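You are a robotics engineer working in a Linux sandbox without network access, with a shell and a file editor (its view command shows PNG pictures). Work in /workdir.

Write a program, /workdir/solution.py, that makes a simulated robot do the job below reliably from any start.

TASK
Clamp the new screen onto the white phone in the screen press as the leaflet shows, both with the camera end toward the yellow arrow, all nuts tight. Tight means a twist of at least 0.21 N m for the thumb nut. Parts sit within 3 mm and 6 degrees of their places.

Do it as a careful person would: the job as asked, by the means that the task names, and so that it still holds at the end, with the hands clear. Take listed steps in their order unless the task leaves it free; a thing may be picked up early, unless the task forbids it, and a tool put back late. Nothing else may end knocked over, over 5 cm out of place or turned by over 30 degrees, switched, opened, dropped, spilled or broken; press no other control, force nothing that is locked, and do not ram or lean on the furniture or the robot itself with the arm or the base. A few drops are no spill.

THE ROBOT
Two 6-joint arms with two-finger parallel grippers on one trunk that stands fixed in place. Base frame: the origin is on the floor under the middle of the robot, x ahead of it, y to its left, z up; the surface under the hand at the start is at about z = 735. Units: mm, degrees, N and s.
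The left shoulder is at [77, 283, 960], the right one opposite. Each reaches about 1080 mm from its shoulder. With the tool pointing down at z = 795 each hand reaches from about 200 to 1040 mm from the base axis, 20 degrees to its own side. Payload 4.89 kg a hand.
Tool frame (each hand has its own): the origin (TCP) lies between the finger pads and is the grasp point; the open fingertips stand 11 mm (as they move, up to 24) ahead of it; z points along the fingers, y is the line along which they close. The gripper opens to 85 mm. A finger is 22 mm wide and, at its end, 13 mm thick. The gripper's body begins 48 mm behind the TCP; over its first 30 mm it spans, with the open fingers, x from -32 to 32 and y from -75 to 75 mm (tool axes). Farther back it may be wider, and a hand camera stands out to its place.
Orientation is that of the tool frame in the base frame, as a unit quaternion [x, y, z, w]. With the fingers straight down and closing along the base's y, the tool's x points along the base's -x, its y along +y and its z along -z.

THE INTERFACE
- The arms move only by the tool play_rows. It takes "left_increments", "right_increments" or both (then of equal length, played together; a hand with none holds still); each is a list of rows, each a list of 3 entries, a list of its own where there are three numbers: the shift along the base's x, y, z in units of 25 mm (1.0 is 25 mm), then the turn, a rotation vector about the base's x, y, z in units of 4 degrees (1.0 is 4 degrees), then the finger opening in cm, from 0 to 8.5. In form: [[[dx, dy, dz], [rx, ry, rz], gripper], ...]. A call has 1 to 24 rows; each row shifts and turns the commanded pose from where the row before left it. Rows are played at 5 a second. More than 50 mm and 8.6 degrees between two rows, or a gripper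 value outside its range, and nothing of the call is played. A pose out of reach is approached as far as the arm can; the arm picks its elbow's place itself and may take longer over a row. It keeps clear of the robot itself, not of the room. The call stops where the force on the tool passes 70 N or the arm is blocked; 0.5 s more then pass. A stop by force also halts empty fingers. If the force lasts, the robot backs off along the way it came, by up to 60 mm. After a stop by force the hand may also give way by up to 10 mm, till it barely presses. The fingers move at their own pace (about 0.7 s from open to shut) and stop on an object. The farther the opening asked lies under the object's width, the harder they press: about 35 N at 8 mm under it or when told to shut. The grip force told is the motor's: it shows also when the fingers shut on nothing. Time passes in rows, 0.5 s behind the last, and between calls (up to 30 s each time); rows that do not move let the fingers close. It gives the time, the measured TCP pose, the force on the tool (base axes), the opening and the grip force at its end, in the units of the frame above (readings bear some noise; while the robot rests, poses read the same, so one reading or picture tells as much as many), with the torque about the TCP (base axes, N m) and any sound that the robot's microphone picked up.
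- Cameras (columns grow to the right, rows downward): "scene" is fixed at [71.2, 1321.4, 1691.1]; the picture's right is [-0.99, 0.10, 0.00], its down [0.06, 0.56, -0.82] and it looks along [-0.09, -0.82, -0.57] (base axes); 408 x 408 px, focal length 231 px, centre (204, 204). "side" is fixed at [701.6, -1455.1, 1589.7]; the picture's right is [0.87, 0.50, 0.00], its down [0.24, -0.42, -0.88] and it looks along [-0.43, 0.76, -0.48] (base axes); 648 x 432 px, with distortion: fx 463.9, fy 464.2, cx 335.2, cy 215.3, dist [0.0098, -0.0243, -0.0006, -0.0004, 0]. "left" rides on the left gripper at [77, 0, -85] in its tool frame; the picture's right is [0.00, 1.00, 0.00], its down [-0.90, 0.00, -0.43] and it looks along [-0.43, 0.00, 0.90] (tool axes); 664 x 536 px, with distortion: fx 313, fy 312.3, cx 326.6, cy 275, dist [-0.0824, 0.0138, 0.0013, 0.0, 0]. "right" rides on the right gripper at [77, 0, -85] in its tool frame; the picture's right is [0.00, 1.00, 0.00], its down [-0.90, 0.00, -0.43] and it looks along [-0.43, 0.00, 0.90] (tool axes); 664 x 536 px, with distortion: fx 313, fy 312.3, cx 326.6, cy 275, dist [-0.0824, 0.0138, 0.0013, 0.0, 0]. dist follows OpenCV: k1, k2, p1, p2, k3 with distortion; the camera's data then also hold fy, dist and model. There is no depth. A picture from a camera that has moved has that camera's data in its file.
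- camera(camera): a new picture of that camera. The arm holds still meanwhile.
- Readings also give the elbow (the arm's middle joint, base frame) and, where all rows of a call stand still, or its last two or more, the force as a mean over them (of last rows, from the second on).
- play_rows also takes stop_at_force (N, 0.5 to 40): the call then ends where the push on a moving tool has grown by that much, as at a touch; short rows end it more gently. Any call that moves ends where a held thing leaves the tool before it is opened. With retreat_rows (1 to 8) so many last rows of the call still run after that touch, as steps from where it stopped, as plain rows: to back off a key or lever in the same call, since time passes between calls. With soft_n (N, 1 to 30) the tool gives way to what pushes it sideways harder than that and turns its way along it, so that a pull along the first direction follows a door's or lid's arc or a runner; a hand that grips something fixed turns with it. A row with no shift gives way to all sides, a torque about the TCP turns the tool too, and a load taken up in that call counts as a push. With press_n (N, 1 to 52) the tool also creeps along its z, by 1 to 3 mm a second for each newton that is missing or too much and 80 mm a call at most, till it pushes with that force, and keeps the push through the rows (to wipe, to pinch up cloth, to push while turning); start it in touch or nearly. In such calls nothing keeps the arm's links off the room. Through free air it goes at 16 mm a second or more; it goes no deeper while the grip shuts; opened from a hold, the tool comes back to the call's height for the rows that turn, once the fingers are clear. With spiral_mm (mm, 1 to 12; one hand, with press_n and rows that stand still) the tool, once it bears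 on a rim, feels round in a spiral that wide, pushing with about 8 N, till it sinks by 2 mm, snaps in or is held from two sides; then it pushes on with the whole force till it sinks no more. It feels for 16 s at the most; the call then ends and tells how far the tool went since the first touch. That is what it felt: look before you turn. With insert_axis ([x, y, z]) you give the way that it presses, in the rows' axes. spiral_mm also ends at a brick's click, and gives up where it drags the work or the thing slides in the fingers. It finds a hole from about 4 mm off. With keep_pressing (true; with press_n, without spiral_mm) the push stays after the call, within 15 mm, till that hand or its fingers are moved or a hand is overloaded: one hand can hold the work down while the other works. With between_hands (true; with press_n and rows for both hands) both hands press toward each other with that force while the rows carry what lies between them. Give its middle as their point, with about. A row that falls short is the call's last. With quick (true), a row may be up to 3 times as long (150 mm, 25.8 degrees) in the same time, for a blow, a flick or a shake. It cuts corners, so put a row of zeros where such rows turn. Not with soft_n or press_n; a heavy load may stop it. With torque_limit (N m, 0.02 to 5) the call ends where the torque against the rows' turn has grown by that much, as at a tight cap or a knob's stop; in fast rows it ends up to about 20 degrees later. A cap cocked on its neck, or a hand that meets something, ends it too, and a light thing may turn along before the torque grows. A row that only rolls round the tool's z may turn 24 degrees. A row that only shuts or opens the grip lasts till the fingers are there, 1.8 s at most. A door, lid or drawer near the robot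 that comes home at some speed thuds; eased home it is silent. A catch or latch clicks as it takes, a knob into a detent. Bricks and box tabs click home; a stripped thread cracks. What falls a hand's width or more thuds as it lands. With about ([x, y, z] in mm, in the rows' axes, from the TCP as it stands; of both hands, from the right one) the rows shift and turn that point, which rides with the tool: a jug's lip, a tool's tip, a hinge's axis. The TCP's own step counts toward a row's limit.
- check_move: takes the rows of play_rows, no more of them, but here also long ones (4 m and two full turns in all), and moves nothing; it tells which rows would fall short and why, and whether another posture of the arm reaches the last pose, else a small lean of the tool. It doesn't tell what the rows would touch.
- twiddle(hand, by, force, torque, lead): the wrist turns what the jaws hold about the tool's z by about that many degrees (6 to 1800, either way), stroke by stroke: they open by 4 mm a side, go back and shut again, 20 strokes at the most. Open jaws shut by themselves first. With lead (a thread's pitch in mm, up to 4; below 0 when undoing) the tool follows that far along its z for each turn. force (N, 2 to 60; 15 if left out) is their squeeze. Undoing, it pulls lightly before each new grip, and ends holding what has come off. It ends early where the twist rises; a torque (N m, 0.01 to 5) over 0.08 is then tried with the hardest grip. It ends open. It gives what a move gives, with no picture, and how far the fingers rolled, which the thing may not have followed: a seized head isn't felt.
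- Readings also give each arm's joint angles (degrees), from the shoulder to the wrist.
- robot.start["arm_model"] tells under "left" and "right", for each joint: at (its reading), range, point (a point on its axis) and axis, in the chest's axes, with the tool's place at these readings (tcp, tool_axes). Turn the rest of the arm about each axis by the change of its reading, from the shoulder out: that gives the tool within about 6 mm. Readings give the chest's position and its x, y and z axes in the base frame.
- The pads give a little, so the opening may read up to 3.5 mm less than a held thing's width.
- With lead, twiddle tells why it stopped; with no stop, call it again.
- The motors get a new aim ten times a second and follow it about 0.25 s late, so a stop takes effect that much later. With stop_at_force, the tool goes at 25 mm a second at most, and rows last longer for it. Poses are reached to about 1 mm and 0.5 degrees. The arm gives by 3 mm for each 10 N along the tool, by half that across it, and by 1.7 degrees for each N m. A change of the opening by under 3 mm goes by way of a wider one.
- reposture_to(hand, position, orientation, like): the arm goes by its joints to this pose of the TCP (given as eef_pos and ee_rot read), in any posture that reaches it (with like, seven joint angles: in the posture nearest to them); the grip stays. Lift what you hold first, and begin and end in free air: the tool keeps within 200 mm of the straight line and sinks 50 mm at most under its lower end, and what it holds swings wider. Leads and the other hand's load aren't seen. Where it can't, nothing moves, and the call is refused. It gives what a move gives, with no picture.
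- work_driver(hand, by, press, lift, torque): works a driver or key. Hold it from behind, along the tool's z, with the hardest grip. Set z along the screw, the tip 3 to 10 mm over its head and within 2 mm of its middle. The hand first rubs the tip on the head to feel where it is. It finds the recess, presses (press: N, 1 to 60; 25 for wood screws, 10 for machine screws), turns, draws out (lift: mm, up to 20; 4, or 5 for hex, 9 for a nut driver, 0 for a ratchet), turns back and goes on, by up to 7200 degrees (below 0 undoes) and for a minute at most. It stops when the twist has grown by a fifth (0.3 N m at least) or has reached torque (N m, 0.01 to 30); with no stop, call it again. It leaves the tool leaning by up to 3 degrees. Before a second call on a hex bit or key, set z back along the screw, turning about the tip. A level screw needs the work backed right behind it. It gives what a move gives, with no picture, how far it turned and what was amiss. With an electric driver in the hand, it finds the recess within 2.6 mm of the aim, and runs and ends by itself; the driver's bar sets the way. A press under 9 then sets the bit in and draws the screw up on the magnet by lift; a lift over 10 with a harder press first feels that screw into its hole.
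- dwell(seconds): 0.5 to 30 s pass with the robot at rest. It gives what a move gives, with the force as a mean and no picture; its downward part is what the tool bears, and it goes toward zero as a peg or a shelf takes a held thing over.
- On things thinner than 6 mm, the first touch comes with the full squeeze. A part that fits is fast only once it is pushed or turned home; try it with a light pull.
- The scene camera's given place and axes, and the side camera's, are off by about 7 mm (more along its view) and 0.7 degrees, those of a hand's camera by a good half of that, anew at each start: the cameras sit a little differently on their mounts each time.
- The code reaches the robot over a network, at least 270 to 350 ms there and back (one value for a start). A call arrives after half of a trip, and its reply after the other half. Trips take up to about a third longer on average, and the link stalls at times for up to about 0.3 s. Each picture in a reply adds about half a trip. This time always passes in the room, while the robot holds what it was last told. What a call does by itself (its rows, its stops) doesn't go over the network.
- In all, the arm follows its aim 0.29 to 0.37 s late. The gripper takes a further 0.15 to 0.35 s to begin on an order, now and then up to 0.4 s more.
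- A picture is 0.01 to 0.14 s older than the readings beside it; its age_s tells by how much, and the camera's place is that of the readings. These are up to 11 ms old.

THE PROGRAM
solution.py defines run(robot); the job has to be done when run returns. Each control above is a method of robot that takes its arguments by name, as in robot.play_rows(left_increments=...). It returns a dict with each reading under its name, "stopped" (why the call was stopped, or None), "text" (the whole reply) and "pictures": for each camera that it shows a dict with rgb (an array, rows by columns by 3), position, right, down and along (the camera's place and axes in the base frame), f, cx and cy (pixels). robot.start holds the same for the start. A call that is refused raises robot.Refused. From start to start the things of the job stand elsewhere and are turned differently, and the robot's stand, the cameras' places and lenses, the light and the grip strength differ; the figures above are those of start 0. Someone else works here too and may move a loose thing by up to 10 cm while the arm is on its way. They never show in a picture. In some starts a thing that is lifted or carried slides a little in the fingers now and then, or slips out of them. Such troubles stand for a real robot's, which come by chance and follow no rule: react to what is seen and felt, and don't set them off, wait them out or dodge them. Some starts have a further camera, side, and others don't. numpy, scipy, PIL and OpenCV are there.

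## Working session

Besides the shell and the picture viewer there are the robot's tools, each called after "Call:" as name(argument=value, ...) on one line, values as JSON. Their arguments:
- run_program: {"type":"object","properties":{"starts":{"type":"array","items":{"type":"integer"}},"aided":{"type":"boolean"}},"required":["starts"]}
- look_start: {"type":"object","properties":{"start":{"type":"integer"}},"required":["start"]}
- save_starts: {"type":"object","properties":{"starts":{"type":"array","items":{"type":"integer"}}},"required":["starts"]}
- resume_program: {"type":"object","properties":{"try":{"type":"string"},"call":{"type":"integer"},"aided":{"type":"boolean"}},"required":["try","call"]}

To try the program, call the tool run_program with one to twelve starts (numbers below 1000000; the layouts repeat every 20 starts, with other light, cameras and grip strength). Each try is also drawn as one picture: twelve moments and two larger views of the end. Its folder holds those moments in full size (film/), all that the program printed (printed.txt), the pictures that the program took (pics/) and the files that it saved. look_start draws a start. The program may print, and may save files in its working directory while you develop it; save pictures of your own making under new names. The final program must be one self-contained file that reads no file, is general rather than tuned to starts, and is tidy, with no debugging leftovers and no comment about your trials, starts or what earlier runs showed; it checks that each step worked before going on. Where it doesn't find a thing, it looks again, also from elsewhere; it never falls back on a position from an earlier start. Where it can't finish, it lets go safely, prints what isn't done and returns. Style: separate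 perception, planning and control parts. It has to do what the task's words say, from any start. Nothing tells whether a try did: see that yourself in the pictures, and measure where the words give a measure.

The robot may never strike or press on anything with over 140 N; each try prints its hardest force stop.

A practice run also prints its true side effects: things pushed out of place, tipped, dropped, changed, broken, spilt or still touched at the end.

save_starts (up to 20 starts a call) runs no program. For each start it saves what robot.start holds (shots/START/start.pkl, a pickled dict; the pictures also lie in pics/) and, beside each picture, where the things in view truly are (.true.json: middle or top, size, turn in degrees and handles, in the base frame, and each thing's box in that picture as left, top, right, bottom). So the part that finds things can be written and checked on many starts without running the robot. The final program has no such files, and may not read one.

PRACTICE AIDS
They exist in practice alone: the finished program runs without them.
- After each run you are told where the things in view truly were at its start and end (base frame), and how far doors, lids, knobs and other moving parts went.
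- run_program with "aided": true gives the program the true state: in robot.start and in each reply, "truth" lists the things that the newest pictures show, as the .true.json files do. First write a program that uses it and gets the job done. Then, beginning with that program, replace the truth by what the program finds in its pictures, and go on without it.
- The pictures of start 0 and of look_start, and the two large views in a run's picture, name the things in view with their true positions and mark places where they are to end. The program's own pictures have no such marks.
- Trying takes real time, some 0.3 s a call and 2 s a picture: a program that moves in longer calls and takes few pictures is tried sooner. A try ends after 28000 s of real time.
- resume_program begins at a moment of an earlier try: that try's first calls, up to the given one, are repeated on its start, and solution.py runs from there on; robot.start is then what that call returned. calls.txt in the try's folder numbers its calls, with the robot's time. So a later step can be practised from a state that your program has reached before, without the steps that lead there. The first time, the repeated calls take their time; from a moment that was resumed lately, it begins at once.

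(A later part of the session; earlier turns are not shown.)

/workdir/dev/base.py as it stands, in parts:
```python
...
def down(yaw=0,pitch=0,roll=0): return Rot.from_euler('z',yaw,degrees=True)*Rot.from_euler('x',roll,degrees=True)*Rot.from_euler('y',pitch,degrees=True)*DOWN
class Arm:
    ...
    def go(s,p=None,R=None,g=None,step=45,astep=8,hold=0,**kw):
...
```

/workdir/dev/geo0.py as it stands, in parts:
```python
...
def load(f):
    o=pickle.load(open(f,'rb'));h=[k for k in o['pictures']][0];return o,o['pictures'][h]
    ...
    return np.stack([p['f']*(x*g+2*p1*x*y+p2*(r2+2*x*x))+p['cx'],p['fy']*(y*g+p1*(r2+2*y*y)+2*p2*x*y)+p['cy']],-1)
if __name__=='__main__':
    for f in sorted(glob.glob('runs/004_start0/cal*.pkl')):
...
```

View /workdir/dev/v.png

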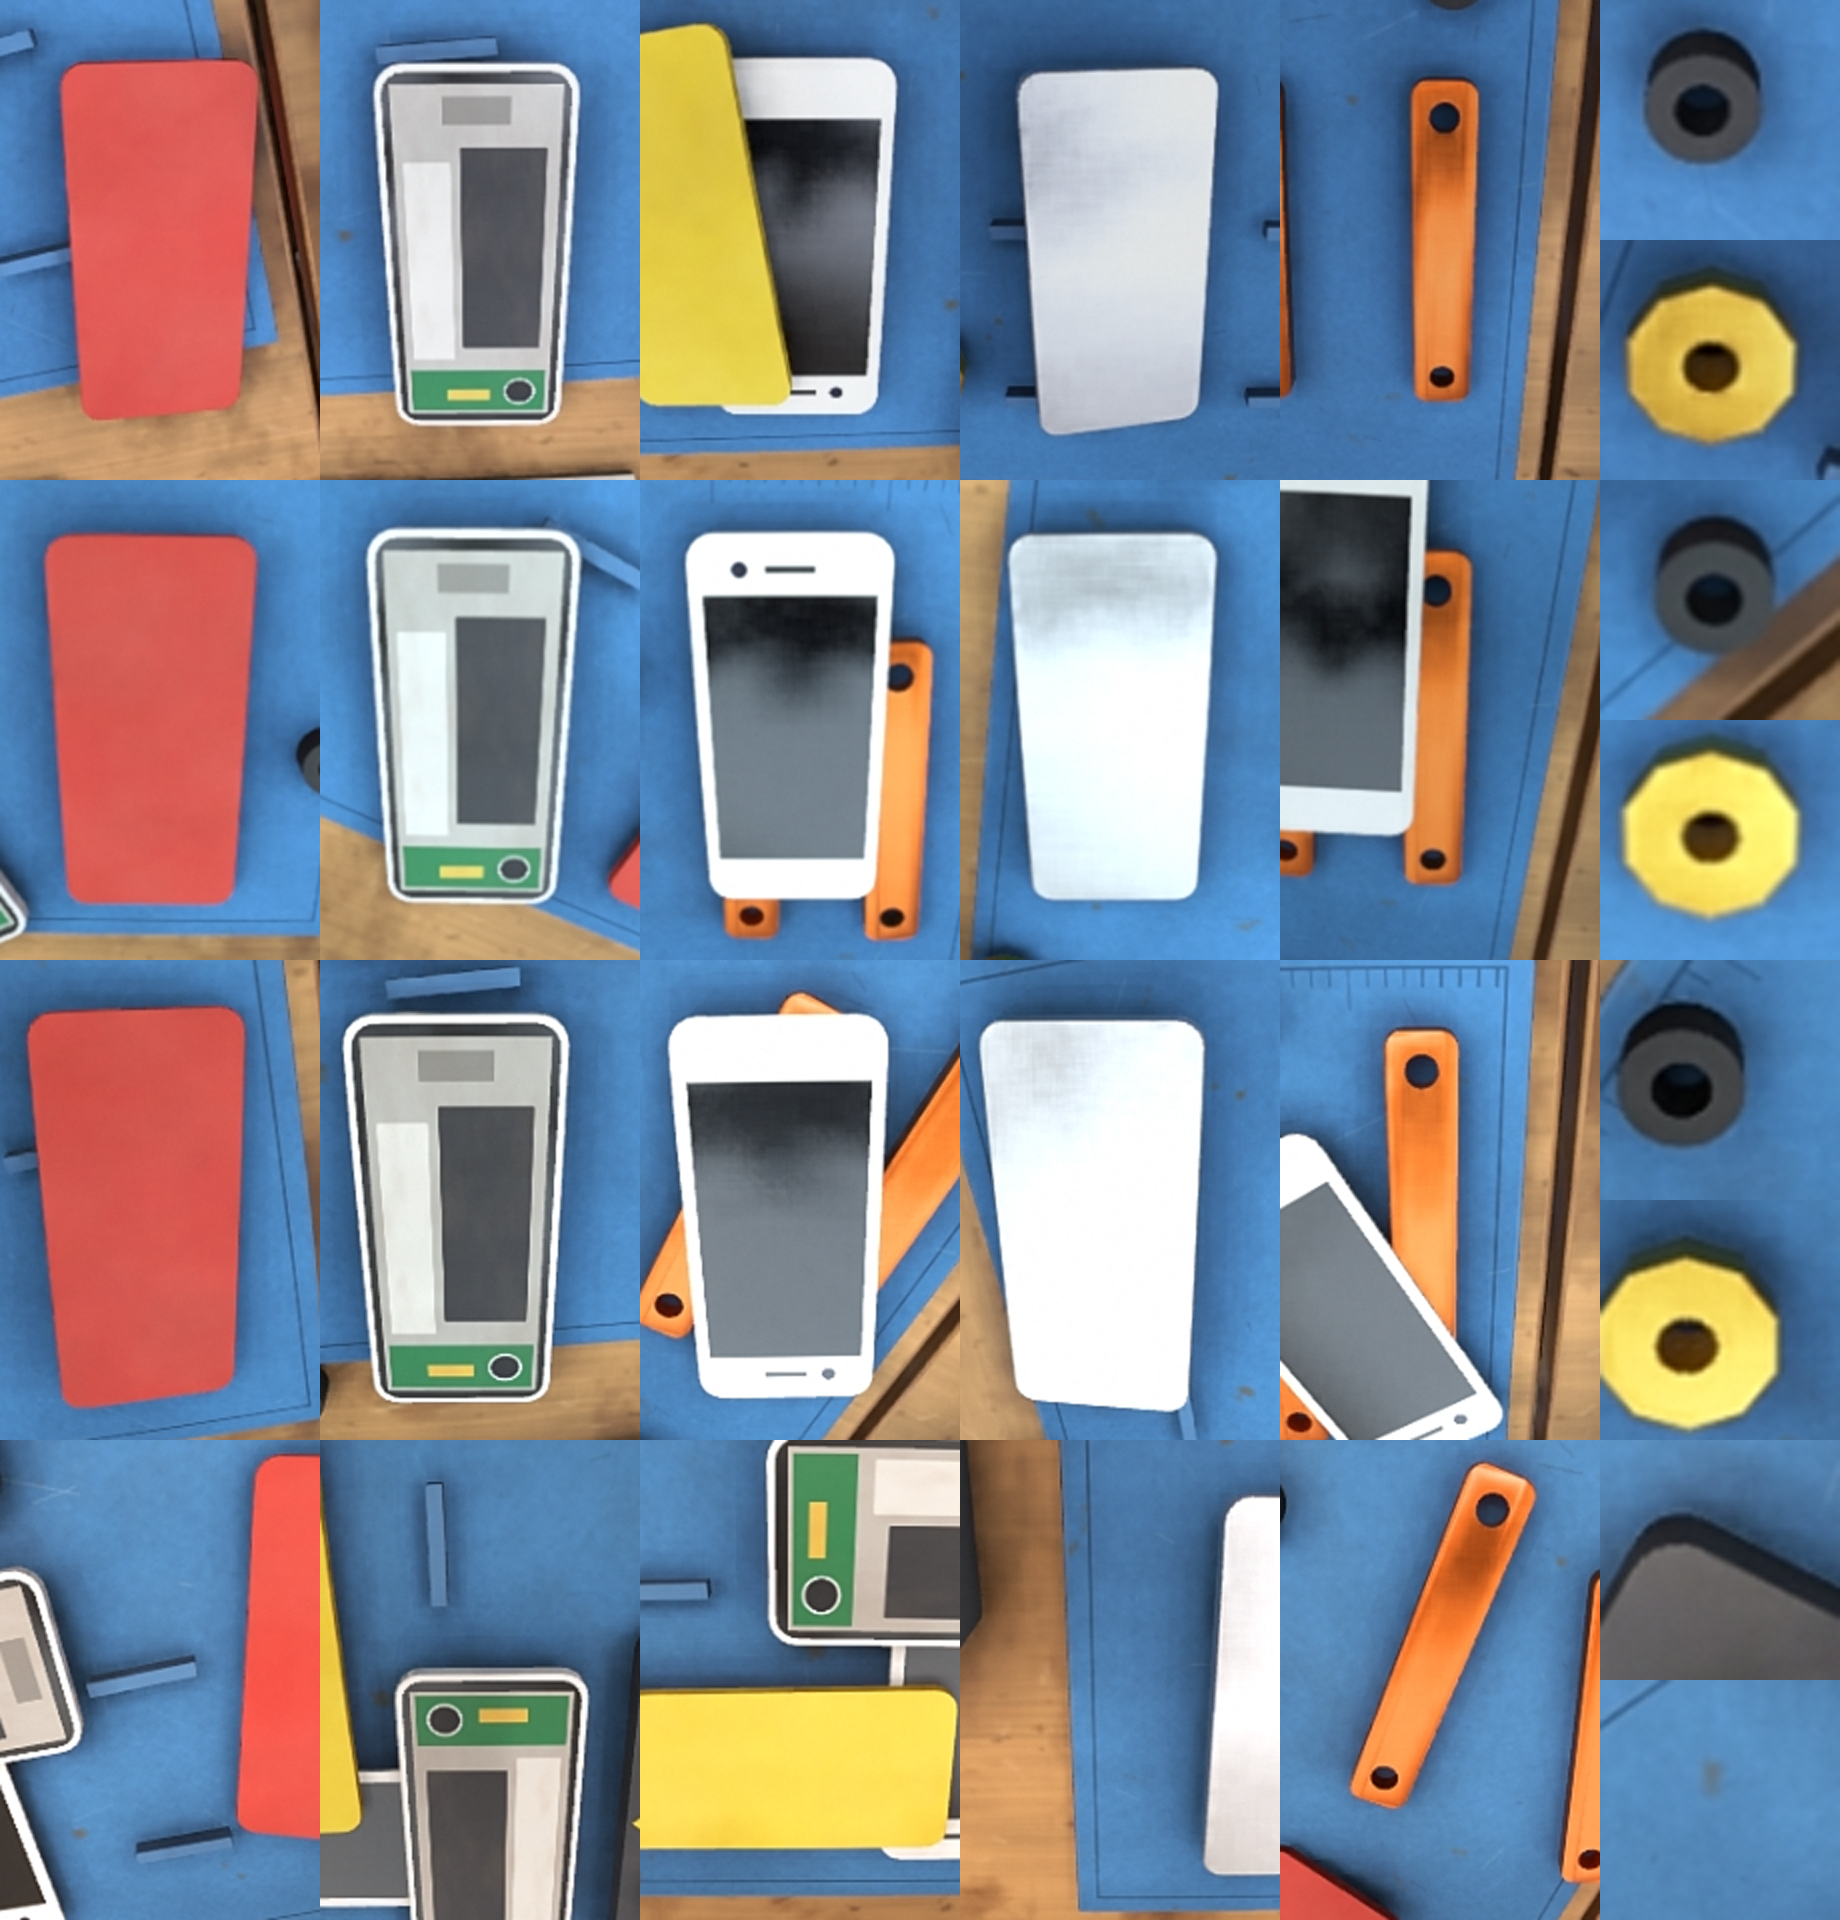

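```bash
mkdir -p /workdir/dev/src; cd /workdir/dev; cat > src/10_geometry.py <<'E'
import itertools

import cv2
import numpy as np
from scipy.spatial.transform import Rotation

# =============================================================================
# Geometry (millimetres and degrees throughout)
# =============================================================================

UP = np.array([0.0, 0.0, 1.0])
POINTING_DOWN = np.diag([-1.0, 1.0, -1.0])


def turn(rotation_vector):
    return Rotation.from_rotvec(rotation_vector, degrees=True).as_matrix()


def turn_vector(matrix):
    return Rotation.from_matrix(matrix).as_rotvec(degrees=True)


def wrap(angle, period=360.0):
    return (angle + period / 2) % period - period / 2


def downward(yaw, pitch=0.0):
    """Tool axes with the fingers down and the camera looking toward the heading `yaw`."""
    return turn([0, 0, yaw]) @ turn([0, pitch, 0]) @ POINTING_DOWN


class Pose:
    """A rigid placement: axes R and origin p."""

    def __init__(self, R=None, p=(0, 0, 0)):
        self.R = np.eye(3) if R is None else np.array(R, float)
        self.p = np.array(p, float)

    @classmethod
    def level(cls, x, y, z, yaw=0.0):
        return cls(turn([0, 0, yaw]), (x, y, z))

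    def __matmul__(self, other):
        return Pose(self.R @ other.R, self.apply(other.p))

    def apply(self, points):
        return np.asarray(points, float) @ self.R.T + self.p

    def inverse(self):
        return Pose(self.R.T, -self.R.T @ self.p)

    def shifted(self, shift):
        return Pose(self.R, self.p + shift)

    def at_height(self, z):
        return Pose(self.R, (self.p[0], self.p[1], z))

    def nudged(self, step):
        """Shifted along and turned about its own axes."""
        return self @ Pose(turn(step[3:]), step[:3])

    def gap_to(self, other):
        """Distance and angle to another pose."""
        return np.linalg.norm(other.p - self.p), np.linalg.norm(turn_vector(self.R.T @ other.R))

    @property
    def yaw(self):
        return np.degrees(np.arctan2(self.R[1, 0], self.R[0, 0]))

    @property
    def tilt(self):
        return np.degrees(np.arccos(min(1.0, abs(self.R[2, 2]))))


def rounded_box(length, width, radius, centre=(0.0, 0.0)):
    """Anticlockwise outline of a rectangle with round corners."""
    corners = []
    for k, (sx, sy) in enumerate([(1, 1), (-1, 1), (-1, -1), (1, -1)]):
        angles = np.radians(90 * k + np.linspace(0, 90, 5 if radius else 1))
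        middle = [sx * (length / 2 - radius), sy * (width / 2 - radius)]
        corners.append(middle + radius * np.c_[np.cos(angles), np.sin(angles)])
    return np.vstack(corners) + centre


def circle(radius, centre=(0.0, 0.0), sides=24):
    angles = (np.arange(sides) + 0.5) * 2 * np.pi / sides
    return radius / np.cos(np.pi / sides) * np.c_[np.cos(angles), np.sin(angles)] + centre


def lifted(outline, z):
    return np.c_[outline, np.full(len(outline), float(z))]
E
cat > core0.py <<'E'
exec(open('/workdir/dev/src/10_geometry.py').read())
import pickle,glob
from scipy.optimize import least_squares
np.set_printoptions(precision=2,suppress=True,linewidth=150)
class V:
    def __init__(s,f):
        o=pickle.load(open(f,'rb'));h=list(o['pictures'])[0];p=o['pictures'][h];s.pic=p;s.o=o
        s.im=p['rgb'].astype(np.float32)
        u,_,vt=np.linalg.svd(np.array([p['right'],p['down'],p['along']]).T);s.A=u@vt
        s.tp=np.array(o[h+'_eef_pos']);s.lever=s.A.T@(p['position']-s.tp);s.tool=Pose(Rotation.from_quat(o[h+'_ee_rot']).as_matrix(),s.tp)
    def cam(s,c,usecam=False):
        if usecam: return Pose(s.A@turn(c[3:]),s.pic['position']+s.A@c[:3])
        return Pose(s.A@turn(c[3:]),s.tp+s.A@(np.array([0,-33.2,-109.4])+c[:3]))
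    def proj(s,cam,X):
        p=s.pic;q=cam.inverse().apply(X);x,y=q[...,0]/q[...,2],q[...,1]/q[...,2];k1,k2,p1,p2,k3=p['dist'];r2=x*x+y*y;g=1+k1*r2+k2*r2*r2
        return np.stack([p['f']*(x*g+2*p1*x*y+p2*(r2+2*x*x))+p['cx'],p['fy']*(y*g+p1*(r2+2*y*y)+2*p2*x*y)+p['cy']],-1)
    def search(s,uv,n,reach,pol):
        t=np.arange(-reach-1,reach+1.01,0.5);tan=n[:,::-1]*[1,-1]
        prof=0
        for k in(-1,0,1):
            g=(uv[:,None]+t[None,:,None]*n[:,None]+k*0.7*tan[:,None]).astype(np.float32)
            prof=prof+cv2.remap(s.im,g[...,0],g[...,1],cv2.INTER_CUBIC)/3
        d=prof[:,2:]-prof[:,:-2];m=np.linalg.norm(d,axis=2);m=np.where(-d.sum(2)*pol[:,None]>=0,m,0);t=t[1:-1]
        pk=(m[:,1:-1]>=m[:,:-2])&(m[:,1:-1]>m[:,2:]);sc=np.where(pk,m[:,1:-1]*np.exp(-(t[1:-1]/reach)**2),0)
        i=sc.argmax(1)+1;r=np.arange(len(uv));a,b,c=m[r,i-1],m[r,i],m[r,i+1]
        return t[i]+0.25*(a-c)/np.minimum(a-2*b+c,-1e-6),np.where(sc.max(1)>0,b,0)
def seg(a,b,n,z,trim=0.1):
    a=np.array(a,float);b=np.array(b,float);t=np.linspace(trim,1-trim,n)[:,None];d=(b-a)/np.linalg.norm(b-a)
    return lifted(a+t*(b-a),z),np.tile([d[1],-d[0],0],(n,1))
def ring(c,r,n,z):
    a=np.arange(n)*2*np.pi/n;N=np.c_[np.cos(a),np.sin(a),0*a];return np.array([c[0],c[1],z])+r*N,N
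def solve(views,model,x0,names,fixed=(),reaches=(8,5,3,2,1.5,1.5),usecam=False,show=None):
    x=np.array(x0,float);free=[i for i,n in enumerate(names) if n not in fixed]
    for reach in reaches:
        M=[]
        P,N,pol,grp,face,c=model(x)
        for v in views:
            cam=v.cam(c,usecam);uv=v.proj(cam,P);T=np.cross(UP,N);d=v.proj(cam,P+0.1*T)-uv;n=d[:,::-1]*[1,-1];n/=np.linalg.norm(n,axis=1)[:,None]
            n*=np.sign(((v.proj(cam,P+0.1*N)-uv)*n).sum(1))[:,None]
            off,st=v.search(uv,n,reach,pol);fc=((cam.p-P)*N).sum(1)
            ok=(st>12)&(uv[:,1]>8)&((uv[:,1]<325)|((abs(uv[:,0]-328)<95)&(uv[:,1]<470)))&(uv[:,0]>8)&(uv[:,0]<656)&((face==0)|(fc*face>0))
            M.append((ok,(uv+off[:,None]*n)[ok],n[ok]))
        def res(y):
            z=x.copy();z[free]=y;P,N,pol,grp,face,c=model(z)
            return np.concatenate([((v.proj(v.cam(c,usecam),P[ok])-q)*n).sum(1) for v,(ok,q,n) in zip(views,M)])
        r=least_squares(res,x[free],loss='cauchy',f_scale=reach/5,max_nfev=15);x[free]=r.x
    f=r.fun;g=np.concatenate([grp[m[0]] for m in M])
    print({n:round(float(a),2) for n,a in zip(names,x)})
    print({str(k):(int((g==k).sum()),round(float(np.median(f[g==k])),2),round(float(np.median(abs(f[g==k]))*1.48),2)) for k in np.unique(g)})
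    if show is not None:
        v=views[show];P,N,pol,grp,face,c=model(x);uv=v.proj(v.cam(c,usecam),P);lo=np.maximum(uv.min(0)-15,0).astype(int);hi=(uv.max(0)+15).astype(int);k=4
        im=cv2.resize(v.pic['rgb'][lo[1]:hi[1],lo[0]:hi[0],::-1],None,fx=k,fy=k,interpolation=cv2.INTER_CUBIC)
        for a in uv: cv2.circle(im,tuple(np.round((a-lo+0.5)*k-0.5).astype(int)),1,(0,0,255),-1)
        cv2.imwrite('/workdir/dev/v.png',im)
    return x
E
cat > m_press.py <<'E'
exec(open('/workdir/dev/core0.py').read())
import sys
d=dict(x=433,y=14,z=747,yaw=8,L=85,W=65,sx=40,sy=46,sz=65,sr=3.3,a0=69,a1=83,aw=10,gx=64.5,gy=31.5,gz=22,gt=3,gl=12,gl2=12,c0=0,c1=0,c2=0,c3=0,c4=0,c5=0)
names=list(d)
def model(x):
    p=dict(zip(names,x));L,W=p['L'],p['W'];E=[]
    C=[(L,-W),(L,W),(-L,W),(-L,-W)]
    for i in range(4):E.append((*seg(C[i],C[(i+1)%4],30,0),0,'plate',-1))
    A=[(p['a0'],-p['aw']),(p['a1'],0),(p['a0'],p['aw'])]
    for i in range(3):E.append((*seg(A[i],A[(i+1)%3],6,0,.2),1,'arrow',0))
    for i in(1,-1):
        for j in(1,-1):
            E.append((*ring((i*p['sx'],j*p['sy']),p['sr'],16,p['sz']),1,'stud',-1))
    P=np.vstack([e[0] for e in E]);N=np.vstack([e[1] for e in E]);rep=lambda k:np.concatenate([[e[k]]*len(e[0]) for e in E])
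    B=Pose.level(p['x'],p['y'],p['z'],p['yaw'])
    return B.apply(P),N@B.R.T,rep(2),rep(3),rep(4),x[-6:]
if __name__=='__main__':
    views=[V(f) for f in sorted(glob.glob('/workdir/runs/004_start0/cal*.pkl'))]
    print(views[0].lever)
    fx=['gx','gy','gz','gt','gl','gl2']
    x=solve(views,model,list(d.values()),names,fixed=fx+['L','W','sx','sy','sz','sr','a0','a1','aw'],reaches=(10,6,4))
    x=solve(views,model,x,names,fixed=fx,show=13)
    x2=solve(views,model,x,names,fixed=fx,usecam=True,reaches=(3,2,1.5))
    np.save('/workdir/dev/x0.npy',x)
E
python3 m_press.py
```

```text
[  -0.31  -33.69 -109.37]
{'x': 432.28, 'y': 14.29, 'z': 751.06, 'yaw': 8.38, 'L': 85.0, 'W': 65.0, 'sx': 40.0, 'sy': 46.0, 'sz': 65.0, 'sr': 3.3, 'a0': 69.0, 'a1': 83.0, 'aw': 10.0, 'gx': 64.5, 'gy': 31.5, 'gz': 22.0, 'gt': 3.0, 'gl': 12.0, 'gl2': 12.0, 'c0': -0.37, 'c1': -2.93, 'c2': -6.27, 'c3': -0.32, 'c4': -0.15, 'c5': 0.06}
{'arrow': (269, -0.6, 0.94), 'plate': (1634, 0.07, 0.39), 'stud': (109, 0.49, 3.54)}
{'x': 432.29, 'y': 14.27, 'z': 751.14, 'yaw': 8.49, 'L': 84.57, 'W': 64.63, 'sx': 35.98, 'sy': 45.95, 'sz': 60.84, 'sr': 3.06, 'a0': 68.77, 'a1': 83.17, 'aw': 11.32, 'gx': 64.5, 'gy': 31.5, 'gz': 22.0, 'gt': 3.0, 'gl': 12.0, 'gl2': 12.0, 'c0': -0.05, 'c1': -2.73, 'c2': -5.23, 'c3': -0.24, 'c4': -0.19, 'c5': -0.05}
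{'arrow': (269, 0.0, 0.18), 'plate': (1604, 0.0, 0.37), 'stud': (492, -0.01, 0.25)}
{'x': 431.58, 'y': 13.8, 'z': 750.73, 'yaw': 8.33, 'L': 84.76, 'W': 64.78, 'sx': 36.06, 'sy': 46.02, 'sz': 60.98, 'sr': 3.08, 'a0': 68.91, 'a1': 83.37, 'aw': 11.35, 'gx': 64.5, 'gy': 31.5, 'gz': 22.0, 'gt': 3.0, 'gl': 12.0, 'gl2': 12.0, 'c0': -0.06, 'c1': -2.76, 'c2': -5.55, 'c3': -0.21, 'c4': -0.23, 'c5': 0.09}
{'arrow': (268, 0.0, 0.12), 'plate': (1611, 0.01, 0.38), 'stud': (492, -0.01, 0.21)}
```

View /workdir/dev/v.png

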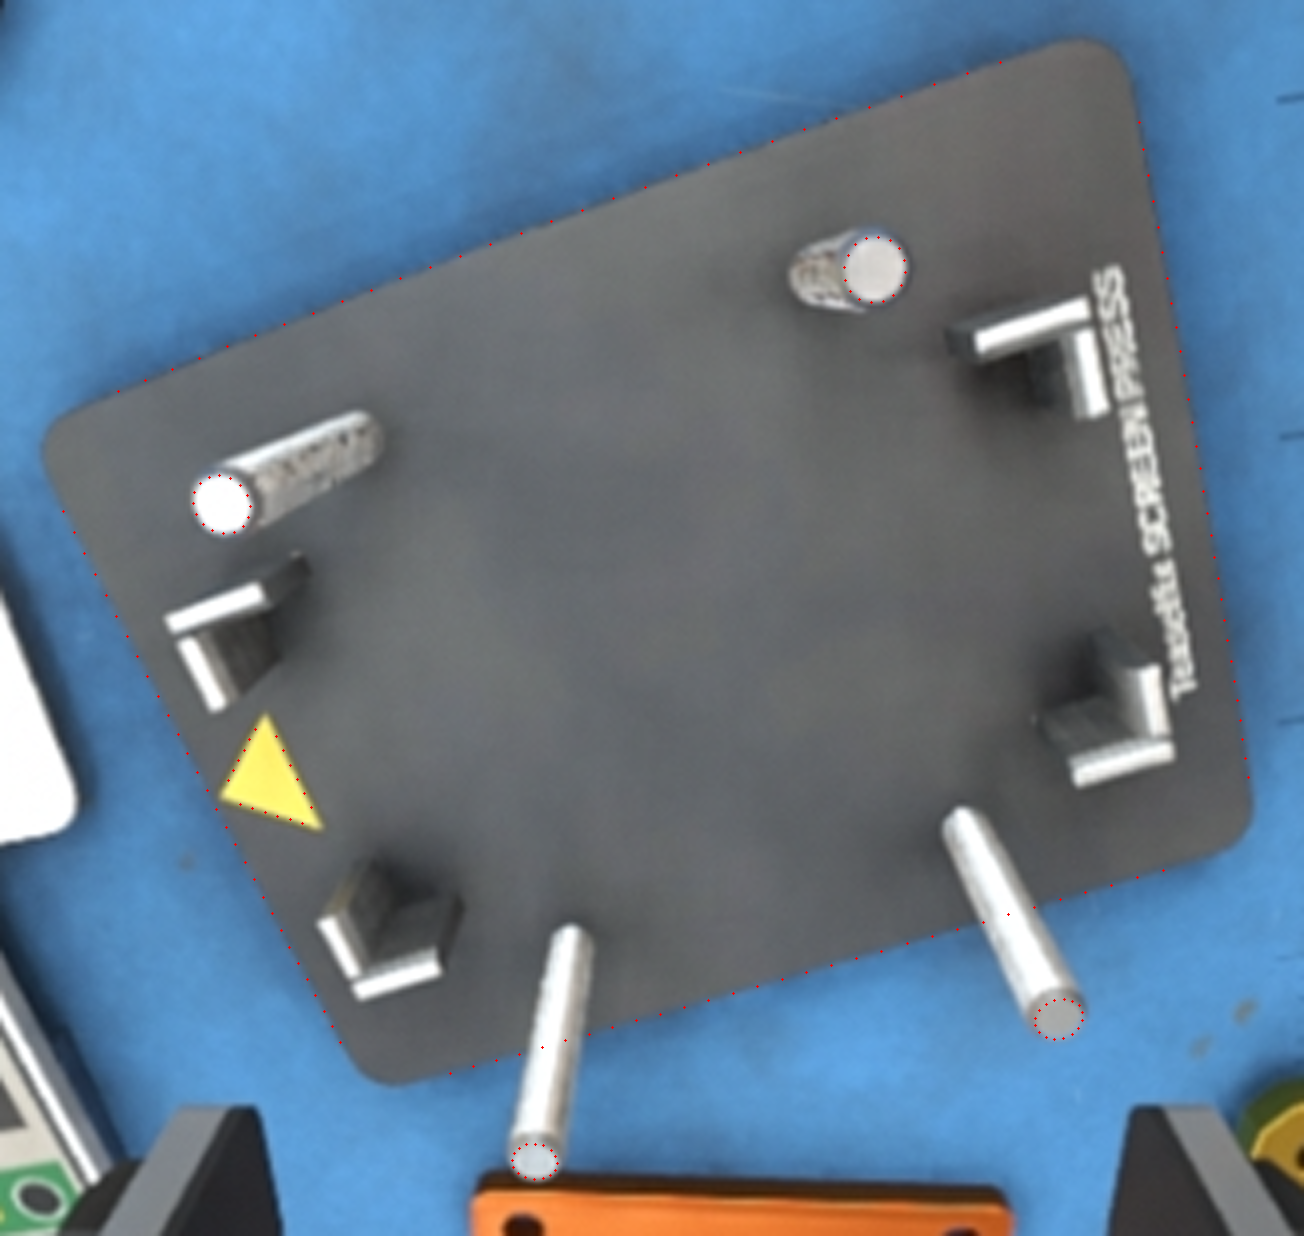

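```bash
cd /workdir/dev; cat > m2.py <<'E'
exec(open('/workdir/dev/m_press.py').read().split("if __name__")[0])
views=[V(f) for f in sorted(glob.glob('/workdir/runs/004_start0/cal*.pkl'))]
x=np.load('x0.npy');x[names.index('yaw')]=8.4
import io,contextlib
for usecam in (False,True):
  with contextlib.redirect_stdout(io.StringIO()):
    x=solve(views,model,x,names,fixed=['gx','gy','gz','gt','gl','gl2'],usecam=usecam,reaches=(3,2,1.5))
  out=[]
  for v in views:
    with contextlib.redirect_stdout(io.StringIO()):
        y=solve([v],model,x,names,fixed=names[4:],reaches=(2,1.5),usecam=usecam)
    out.append(y[:4]-x[:4])
  print(np.array(out).T)
# press-aligned rectified slices at several heights, averaged over views
B=Pose.level(*x[:4]);tiles=[]
for z in (20,22,24,26,28,30):
    gx,gy=np.meshgrid(np.arange(48,72,0.08),np.arange(14,38,0.08));acc=[]
    for i in(1,-1):
      for j in(1,-1):
        for v in views:
            uv=v.proj(v.cam(x[-6:],True),B.apply(np.stack([i*gx,j*gy,0*gx+z],-1))).astype(np.float32)
            acc.append(cv2.remap(v.im,uv[...,0],uv[...,1],cv2.INTER_CUBIC))
    t=np.clip(np.median(acc,0),0,255).astype(np.uint8)[:,:,::-1].copy()
    for k in range(0,300,25):t[k,:6]=t[:6,k]=(0,0,255)
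    cv2.putText(t,str(z),(20,40),0,1,(0,255,0));tiles.append(t)
cv2.imwrite('v.png',np.vstack([np.hstack(tiles[:3]),np.hstack(tiles[3:])]))
E
python3 m2.py
```

```text
[[ 0.02 -0.05 -0.24  0.13 -0.02  0.07  0.08  0.04 -0.28  0.17  0.02 -0.02 -0.14 -0.17  0.11]
 [-0.03  0.16  0.1  -0.17  0.23 -0.02 -0.42 -0.19  0.24 -0.18 -0.   -0.5   0.13 -0.03 -0.03]
 [-0.2   0.1   0.28 -0.36 -0.12 -0.25 -0.14  0.41  0.49  0.    0.22  0.23  0.1   0.21 -0.04]
 [-0.03 -0.04 -0.03  0.05 -0.02  0.09  0.03  0.02 -0.   -0.03 -0.01 -0.04 -0.05 -0.   -0.02]]
[[ 0.1  -0.07 -0.1   0.09 -0.06 -0.03  0.26 -0.09 -0.09 -0.01  0.24  0.07 -0.11  0.03  0.04]
 [ 0.08 -0.01  0.14 -0.14  0.03 -0.17 -0.32 -0.2   0.08  0.24 -0.02 -0.38  0.08 -0.23  0.08]
 [-0.31  0.28 -0.07 -0.15  0.18 -0.15 -0.48  0.34  0.21 -0.29  0.52  0.22  0.23  0.16 -0.19]
 [-0.02 -0.04  0.    0.07 -0.02  0.07  0.05  0.02  0.   -0.02  0.01 -0.   -0.04  0.01 -0.01]]
```

View /workdir/dev/v.png

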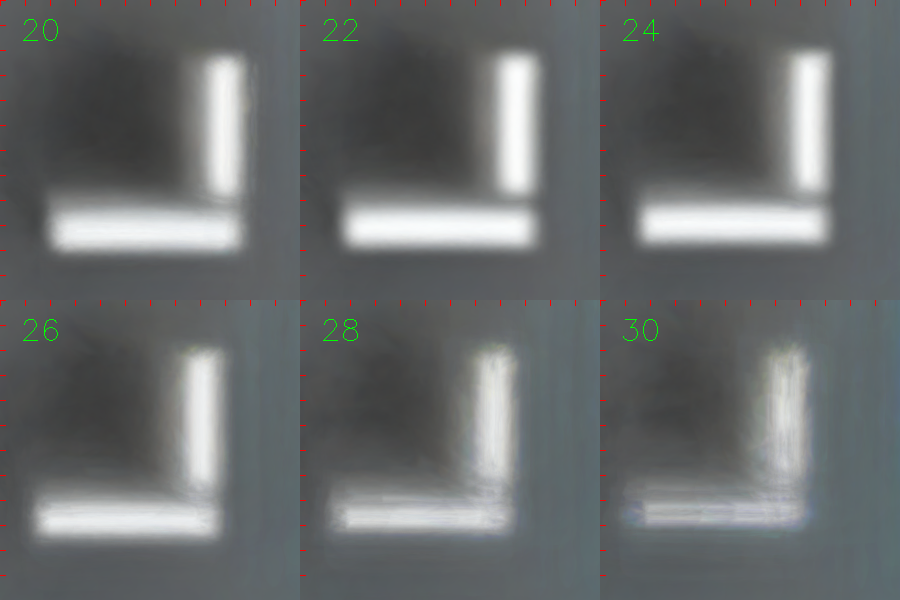

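```bash
cd /workdir/dev; cat > m3.py <<'E'
exec(open('/workdir/dev/m_press.py').read().split("if __name__")[0])
import io,contextlib
x0=np.load('x0.npy')
def calib(run,b):
    views=[V(f) for f in sorted(glob.glob(f'/workdir/runs/{run}/cal*.pkl'))+sorted(glob.glob(f'/workdir/runs/{run}/sur*.pkl'))]
    x=x0.copy();x[:4]=b;x[-6:]=0
    return views,solve(views,model,x,names,fixed=names[4:-6],reaches=(14,10,6,4,3,2,1.5))[-6:]
def slab(c,L=62,W=29):
    def m(x):
        C=[(x[6],-x[7]),(x[6],x[7]),(-x[6],x[7]),(-x[6],-x[7])];E=[seg(C[i],C[(i+1)%4],25,0,.15) for i in range(4)]
        B=Pose.level(*x[:4])@Pose(turn([x[4],x[5],0]));P=np.vstack([e[0] for e in E]);N=np.vstack([e[1] for e in E]);n=len(P)
        return B.apply(P),N@B.R.T,np.ones(n),np.repeat(np.arange(4),25),np.zeros(n),c
    return m
def rect(v,c,B,hx,hy,k=8):
    gy,gx=np.meshgrid(np.arange(hy,-hy,-1/k),np.arange(hx,-hx,-1/k))
    uv=v.proj(v.cam(c),B.apply(np.stack([gx,gy,0*gx],-1))).astype(np.float32)
    t=cv2.remap(v.pic['rgb'],uv[...,0],uv[...,1],cv2.INTER_CUBIC)[:,:,::-1].copy()
    for a in range(-100,100,5):
        if abs(a)<hx:t[int((hx-a)*k),:(12 if a%10==0 else 5)]=(0,0,255);cv2.putText(t,str(a),(14,int((hx-a)*k)+4),0,.4,(0,255,255))
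        if abs(a)<hy:t[:(12 if a%10==0 else 5),int((hy-a)*k)]=(0,0,255)
    return t
nm='x y z yaw r p L W'.split();tiles=[]
calib('005_start21',[420,-110,751,0]);calib('005_start26',[369,-75,751,3])
views,c=calib('005_start24',[395,-38,751,-7])
for n,p,LW in [('body',[586,34,750,27],(62,29)),('screen',[349,125,747,182],(62,29)),('bed',[555,130,749,0],(62,29)),('plate',[399,-259,747,9],(62,29))]:
    v=V(glob.glob(f'/workdir/runs/005_start24/{n}_*.pkl')[0]);print(n)
    x=solve([v],slab(c),p+[0,0,*LW],nm,fixed=['L','W'],reaches=(5,3,2,1.5))
    if n in('body','screen'):tiles.append(rect(v,c,Pose.level(*x[:4])@Pose(turn([x[4],x[5],0])),68,36))
    x=solve([v]+views,slab(c),x,nm,reaches=(2,1.5))
views,c=calib('005_start21',[420,-110,751,0])
v=V(glob.glob(f'/workdir/runs/005_start21/bar_*.pkl')[0])
x=solve([v]+views,slab(c),[435,118,745,1,0,0,57,10],nm,fixed=['r','p','z'],reaches=(5,3,2,1.5))
tiles.append(rect(v,c,Pose.level(*x[:4]),68,16))
a=rect(V(glob.glob(f'/workdir/runs/005_start21/nut_*.pkl')[0]),c,Pose.level(624,-324,751,21),17,17,16)
b=rect(V(glob.glob(f'/workdir/runs/005_start21/buffer_*.pkl')[0]),c,Pose.level(469,-241,749,51),17,17,16)
tiles.append(np.vstack([a,b]))
cv2.imwrite('v.png',np.hstack(tiles))
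E
python3 m3.py | sed "s/'L': 84.57.*'gl2': 12.0,//"
```

```text
{'x': 419.66, 'y': -109.56, 'z': 750.59, 'yaw': 0.22,  'c0': 2.28, 'c1': 0.46, 'c2': -7.59, 'c3': 0.06, 'c4': -0.08, 'c5': -0.14}
{'arrow': (85, -0.01, 0.13), 'plate': (472, -0.05, 0.34), 'stud': (162, 0.12, 0.26)}
{'x': 368.63, 'y': -75.47, 'z': 750.79, 'yaw': 2.85,  'c0': 4.6, 'c1': -4.21, 'c2': 7.6, 'c3': -0.31, 'c4': 0.36, 'c5': 0.35}
{'arrow': (85, 0.05, 0.24), 'plate': (474, -0.02, 0.32), 'stud': (166, 0.11, 0.33)}
{'x': 394.8, 'y': -38.2, 'z': 750.71, 'yaw': -7.46,  'c0': 1.93, 'c1': -1.92, 'c2': -0.43, 'c3': -0.36, 'c4': -0.01, 'c5': -0.46}
{'arrow': (86, 0.01, 0.17), 'plate': (468, 0.02, 0.29), 'stud': (160, 0.05, 0.18)}
body
{'x': 585.65, 'y': 33.65, 'z': 749.44, 'yaw': 27.08, 'r': 0.34, 'p': -0.36, 'L': 62.0, 'W': 29.0}
{'0': (25, 0.01, 0.11), '1': (25, 0.02, 0.1), '2': (25, -0.02, 0.16), '3': (25, 0.02, 0.1)}
{'x': 585.68, 'y': 33.95, 'z': 749.59, 'yaw': 27.08, 'r': 0.47, 'p': 0.09, 'L': 62.25, 'W': 29.26}
{'0': (75, -0.15, 0.29), '1': (126, -0.02, 0.16), '2': (150, -0.04, 0.22), '3': (139, 0.0, 0.14)}
screen
{'x': 348.61, 'y': 125.06, 'z': 746.28, 'yaw': 182.54, 'r': 0.23, 'p': 0.01, 'L': 62.0, 'W': 29.0}
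{'0': (25, -0.02, 0.11), '1': (25, -0.01, 0.12), '2': (25, 0.0, 0.02), '3': (25, -0.03, 0.12)}
{'x': 348.79, 'y': 124.9, 'z': 745.57, 'yaw': 182.57, 'r': -0.57, 'p': 0.2, 'L': 62.16, 'W': 29.16}
{'0': (125, -0.0, 0.16), '1': (125, -0.0, 0.28), '2': (125, 0.01, 0.26), '3': (123, -0.02, 0.24)}
bed
{'x': 554.96, 'y': 130.12, 'z': 747.9, 'yaw': 0.01, 'r': 0.1, 'p': -0.75, 'L': 62.0, 'W': 29.0}
{'0': (25, -0.14, 0.24), '1': (25, 0.02, 0.12), '2': (25, 0.02, 0.22), '3': (25, 0.0, 0.1)}
{'x': 554.66, 'y': 130.03, 'z': 748.71, 'yaw': 0.06, 'r': 0.89, 'p': -0.15, 'L': 61.95, 'W': 28.92}
{'0': (75, 0.02, 0.14), '1': (86, -0.04, 0.18), '2': (102, -0.03, 0.34), '3': (104, -0.02, 0.2)}
plate
{'x': 399.73, 'y': -258.92, 'z': 745.25, 'yaw': 9.52, 'r': 0.0, 'p': -0.5, 'L': 62.0, 'W': 29.0}
{'0': (25, 0.0, 0.02), '1': (25, -0.0, 0.14), '2': (25, -0.04, 0.07), '3': (25, -0.02, 0.08)}
{'x': 399.56, 'y': -258.92, 'z': 745.9, 'yaw': 9.5, 'r': -0.35, 'p': -0.25, 'L': 61.88, 'W': 28.89}
{'0': (125, -0.02, 0.13), '1': (125, 0.01, 0.18), '2': (115, 0.01, 0.19), '3': (111, -0.02, 0.18)}
{'x': 419.66, 'y': -109.56, 'z': 750.59, 'yaw': 0.22,  'c0': 2.28, 'c1': 0.46, 'c2': -7.59, 'c3': 0.06, 'c4': -0.08, 'c5': -0.14}
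{'arrow': (85, -0.01, 0.13), 'plate': (472, -0.05, 0.34), 'stud': (162, 0.12, 0.26)}
{'x': 435.49, 'y': 116.75, 'z': 745.0, 'yaw': 0.81, 'r': 0.0, 'p': 0.0, 'L': 56.43, 'W': 9.86}
{'0': (113, 0.04, 0.54), '1': (103, -0.01, 0.43), '2': (73, 0.12, 0.59), '3': (100, -0.04, 0.27)}
```

View /workdir/dev/v.png

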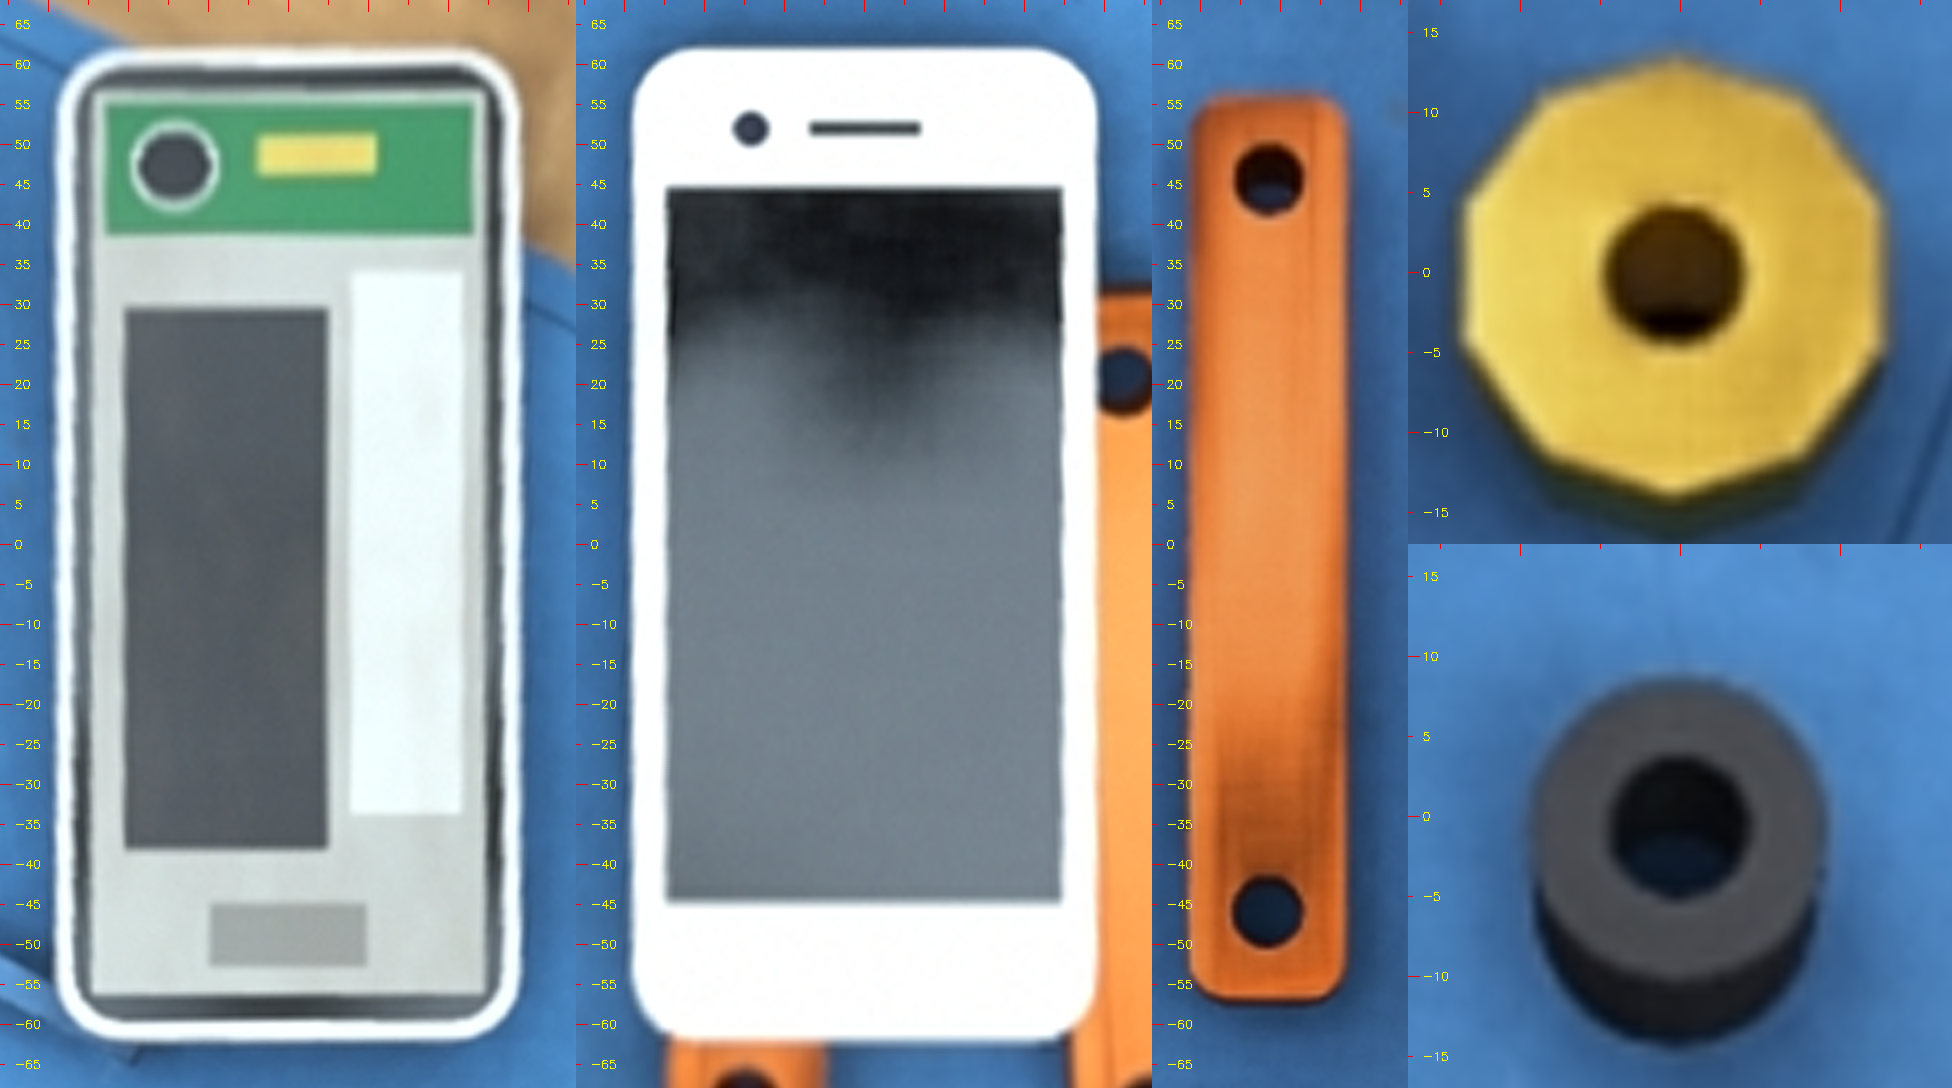

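```bash
cd /workdir; cat > dev/exp_track.py <<'E'
def run(robot):
    a=Arm(robot,'right');f=open('log.txt','w')
    def rec(tag): f.write(f"{tag} {np.round(a.p-a.cp,1).tolist()} {np.round(np.degrees((a.R*a.cR.inv()).as_rotvec()),1).tolist()}\n");f.flush()
    P=np.array([420,0,900.])
    for i in range(5):
        a.go([600,-150,930],down(0));rec('A');a.go(P,down(60));rec('B')
    for i in range(3):
        a.go(P+[0,0,20]);rec('up')
        for k in range(1,6): a.go(P+[0,0,20-4*k],step=2);rec('dn')
    for i in range(5): a.go();rec('still')
    for k in range(8): a.go(a.cp+[0.3,0,0]);rec('x+.3')
    for k in range(8): a.go(a.cp+[0,0.3,0]);rec('y+.3')
    for i in range(3):
        a.go(P+[0,0,20]);rec('up');a.go(P,step=1,stop_at_force=5);rec('dn guard')
    for i in range(3):
        a.go(P+[0,0,20]);rec('up');a.go(P,step=1,soft_n=2);rec('dn soft')
    for i in range(3):
        a.go(P+[30,-20,20]);a.go(P);T=P+[0.2,0.3,0]
        for k in range(5):
            a.go(a.cp+0.7*(T-a.p));f.write(f'servo {np.round(a.p-T,1).tolist()}\n')
    f.close()
E
cat dev/base.py dev/exp_track.py > solution.py
```

```text
(no output)
```

Call:
run_program(starts=[27], aided=true)

```text
start 27: the program ran to its end; ended at 137 s after 82 calls; force stops 0; side effects: none; picture: runs/006_start27/film.png
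truly, at the start (base frame, mm): screen press base middle [377.0, 0.0, 774.0], turned -90.0 degrees; red rubber bed middle [555.0, 180.0, 747.0], turned -90.0 degrees; white phone body middle [555.0, 90.0, 747.0], turned -90.0 degrees; new screen middle [555.0, 0.0, 745.0], turned -90.0 degrees; yellow rubber pad middle [542.0, -50.0, 748.0], turned 143.0 degrees; pressure plate middle [530.0, -170.0, 749.0], turned -83.0 degrees; cross bar middle [383.0, 216.0, 741.0], turned -84.0 degrees; cross bar middle [343.0, 133.0, 741.0], turned -119.0 degrees; rubber buffer middle [263.0, 49.0, 743.0], turned 136.0 degrees; rubber buffer middle [432.0, 154.0, 743.0], turned 140.0 degrees; rubber buffer middle [488.0, 241.0, 743.0], turned -69.0 degrees; thumb nut middle [298.0, -221.0, 744.0], turned 166.0 degrees; thumb nut middle [416.0, -141.0, 744.0], turned -137.0 degrees; thumb nut middle [344.0, -151.0, 744.0], turned 8.0 degrees; thumb nut middle [634.0, -91.0, 744.0], turned -100.0 degrees; label feeder middle [466.0, -335.0, 772.0], turned -90.0 degrees
truly, at the end (base frame, mm): screen press base middle [377.0, 0.0, 774.0], turned -90.0 degrees; red rubber bed middle [555.0, 180.0, 747.0], turned -90.0 degrees; white phone body middle [555.0, 90.0, 747.0], turned -90.0 degrees; new screen middle [555.0, 0.0, 745.0], turned -90.0 degrees; yellow rubber pad middle [542.0, -50.0, 748.0], turned 143.0 degrees; pressure plate middle [530.0, -170.0, 749.0], turned -83.0 degrees; cross bar middle [383.0, 216.0, 741.0], turned -84.0 degrees; cross bar middle [343.0, 133.0, 741.0], turned -119.0 degrees; rubber buffer middle [263.0, 49.0, 743.0], turned 136.0 degrees; rubber buffer middle [432.0, 154.0, 743.0], turned 140.0 degrees; rubber buffer middle [488.0,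 241.0, 743.0], turned -69.0 degrees; thumb nut middle [298.0, -221.0, 744.0], turned 166.0 degrees; thumb nut middle [416.0, -141.0, 744.0], turned -137.0 degrees; thumb nut middle [344.0, -151.0, 744.0], turned 8.0 degrees; thumb nut middle [634.0, -91.0, 744.0], turned -100.0 degrees; address label middle [423.0, -335.0, 810.0], turned -90.0 degrees
```

```bash
cd /workdir; cat runs/006_start27/log.txt | sed 's/, / /g' | paste - - - | column -t -s$'\t'
```

```text
bash: column: command not found
```

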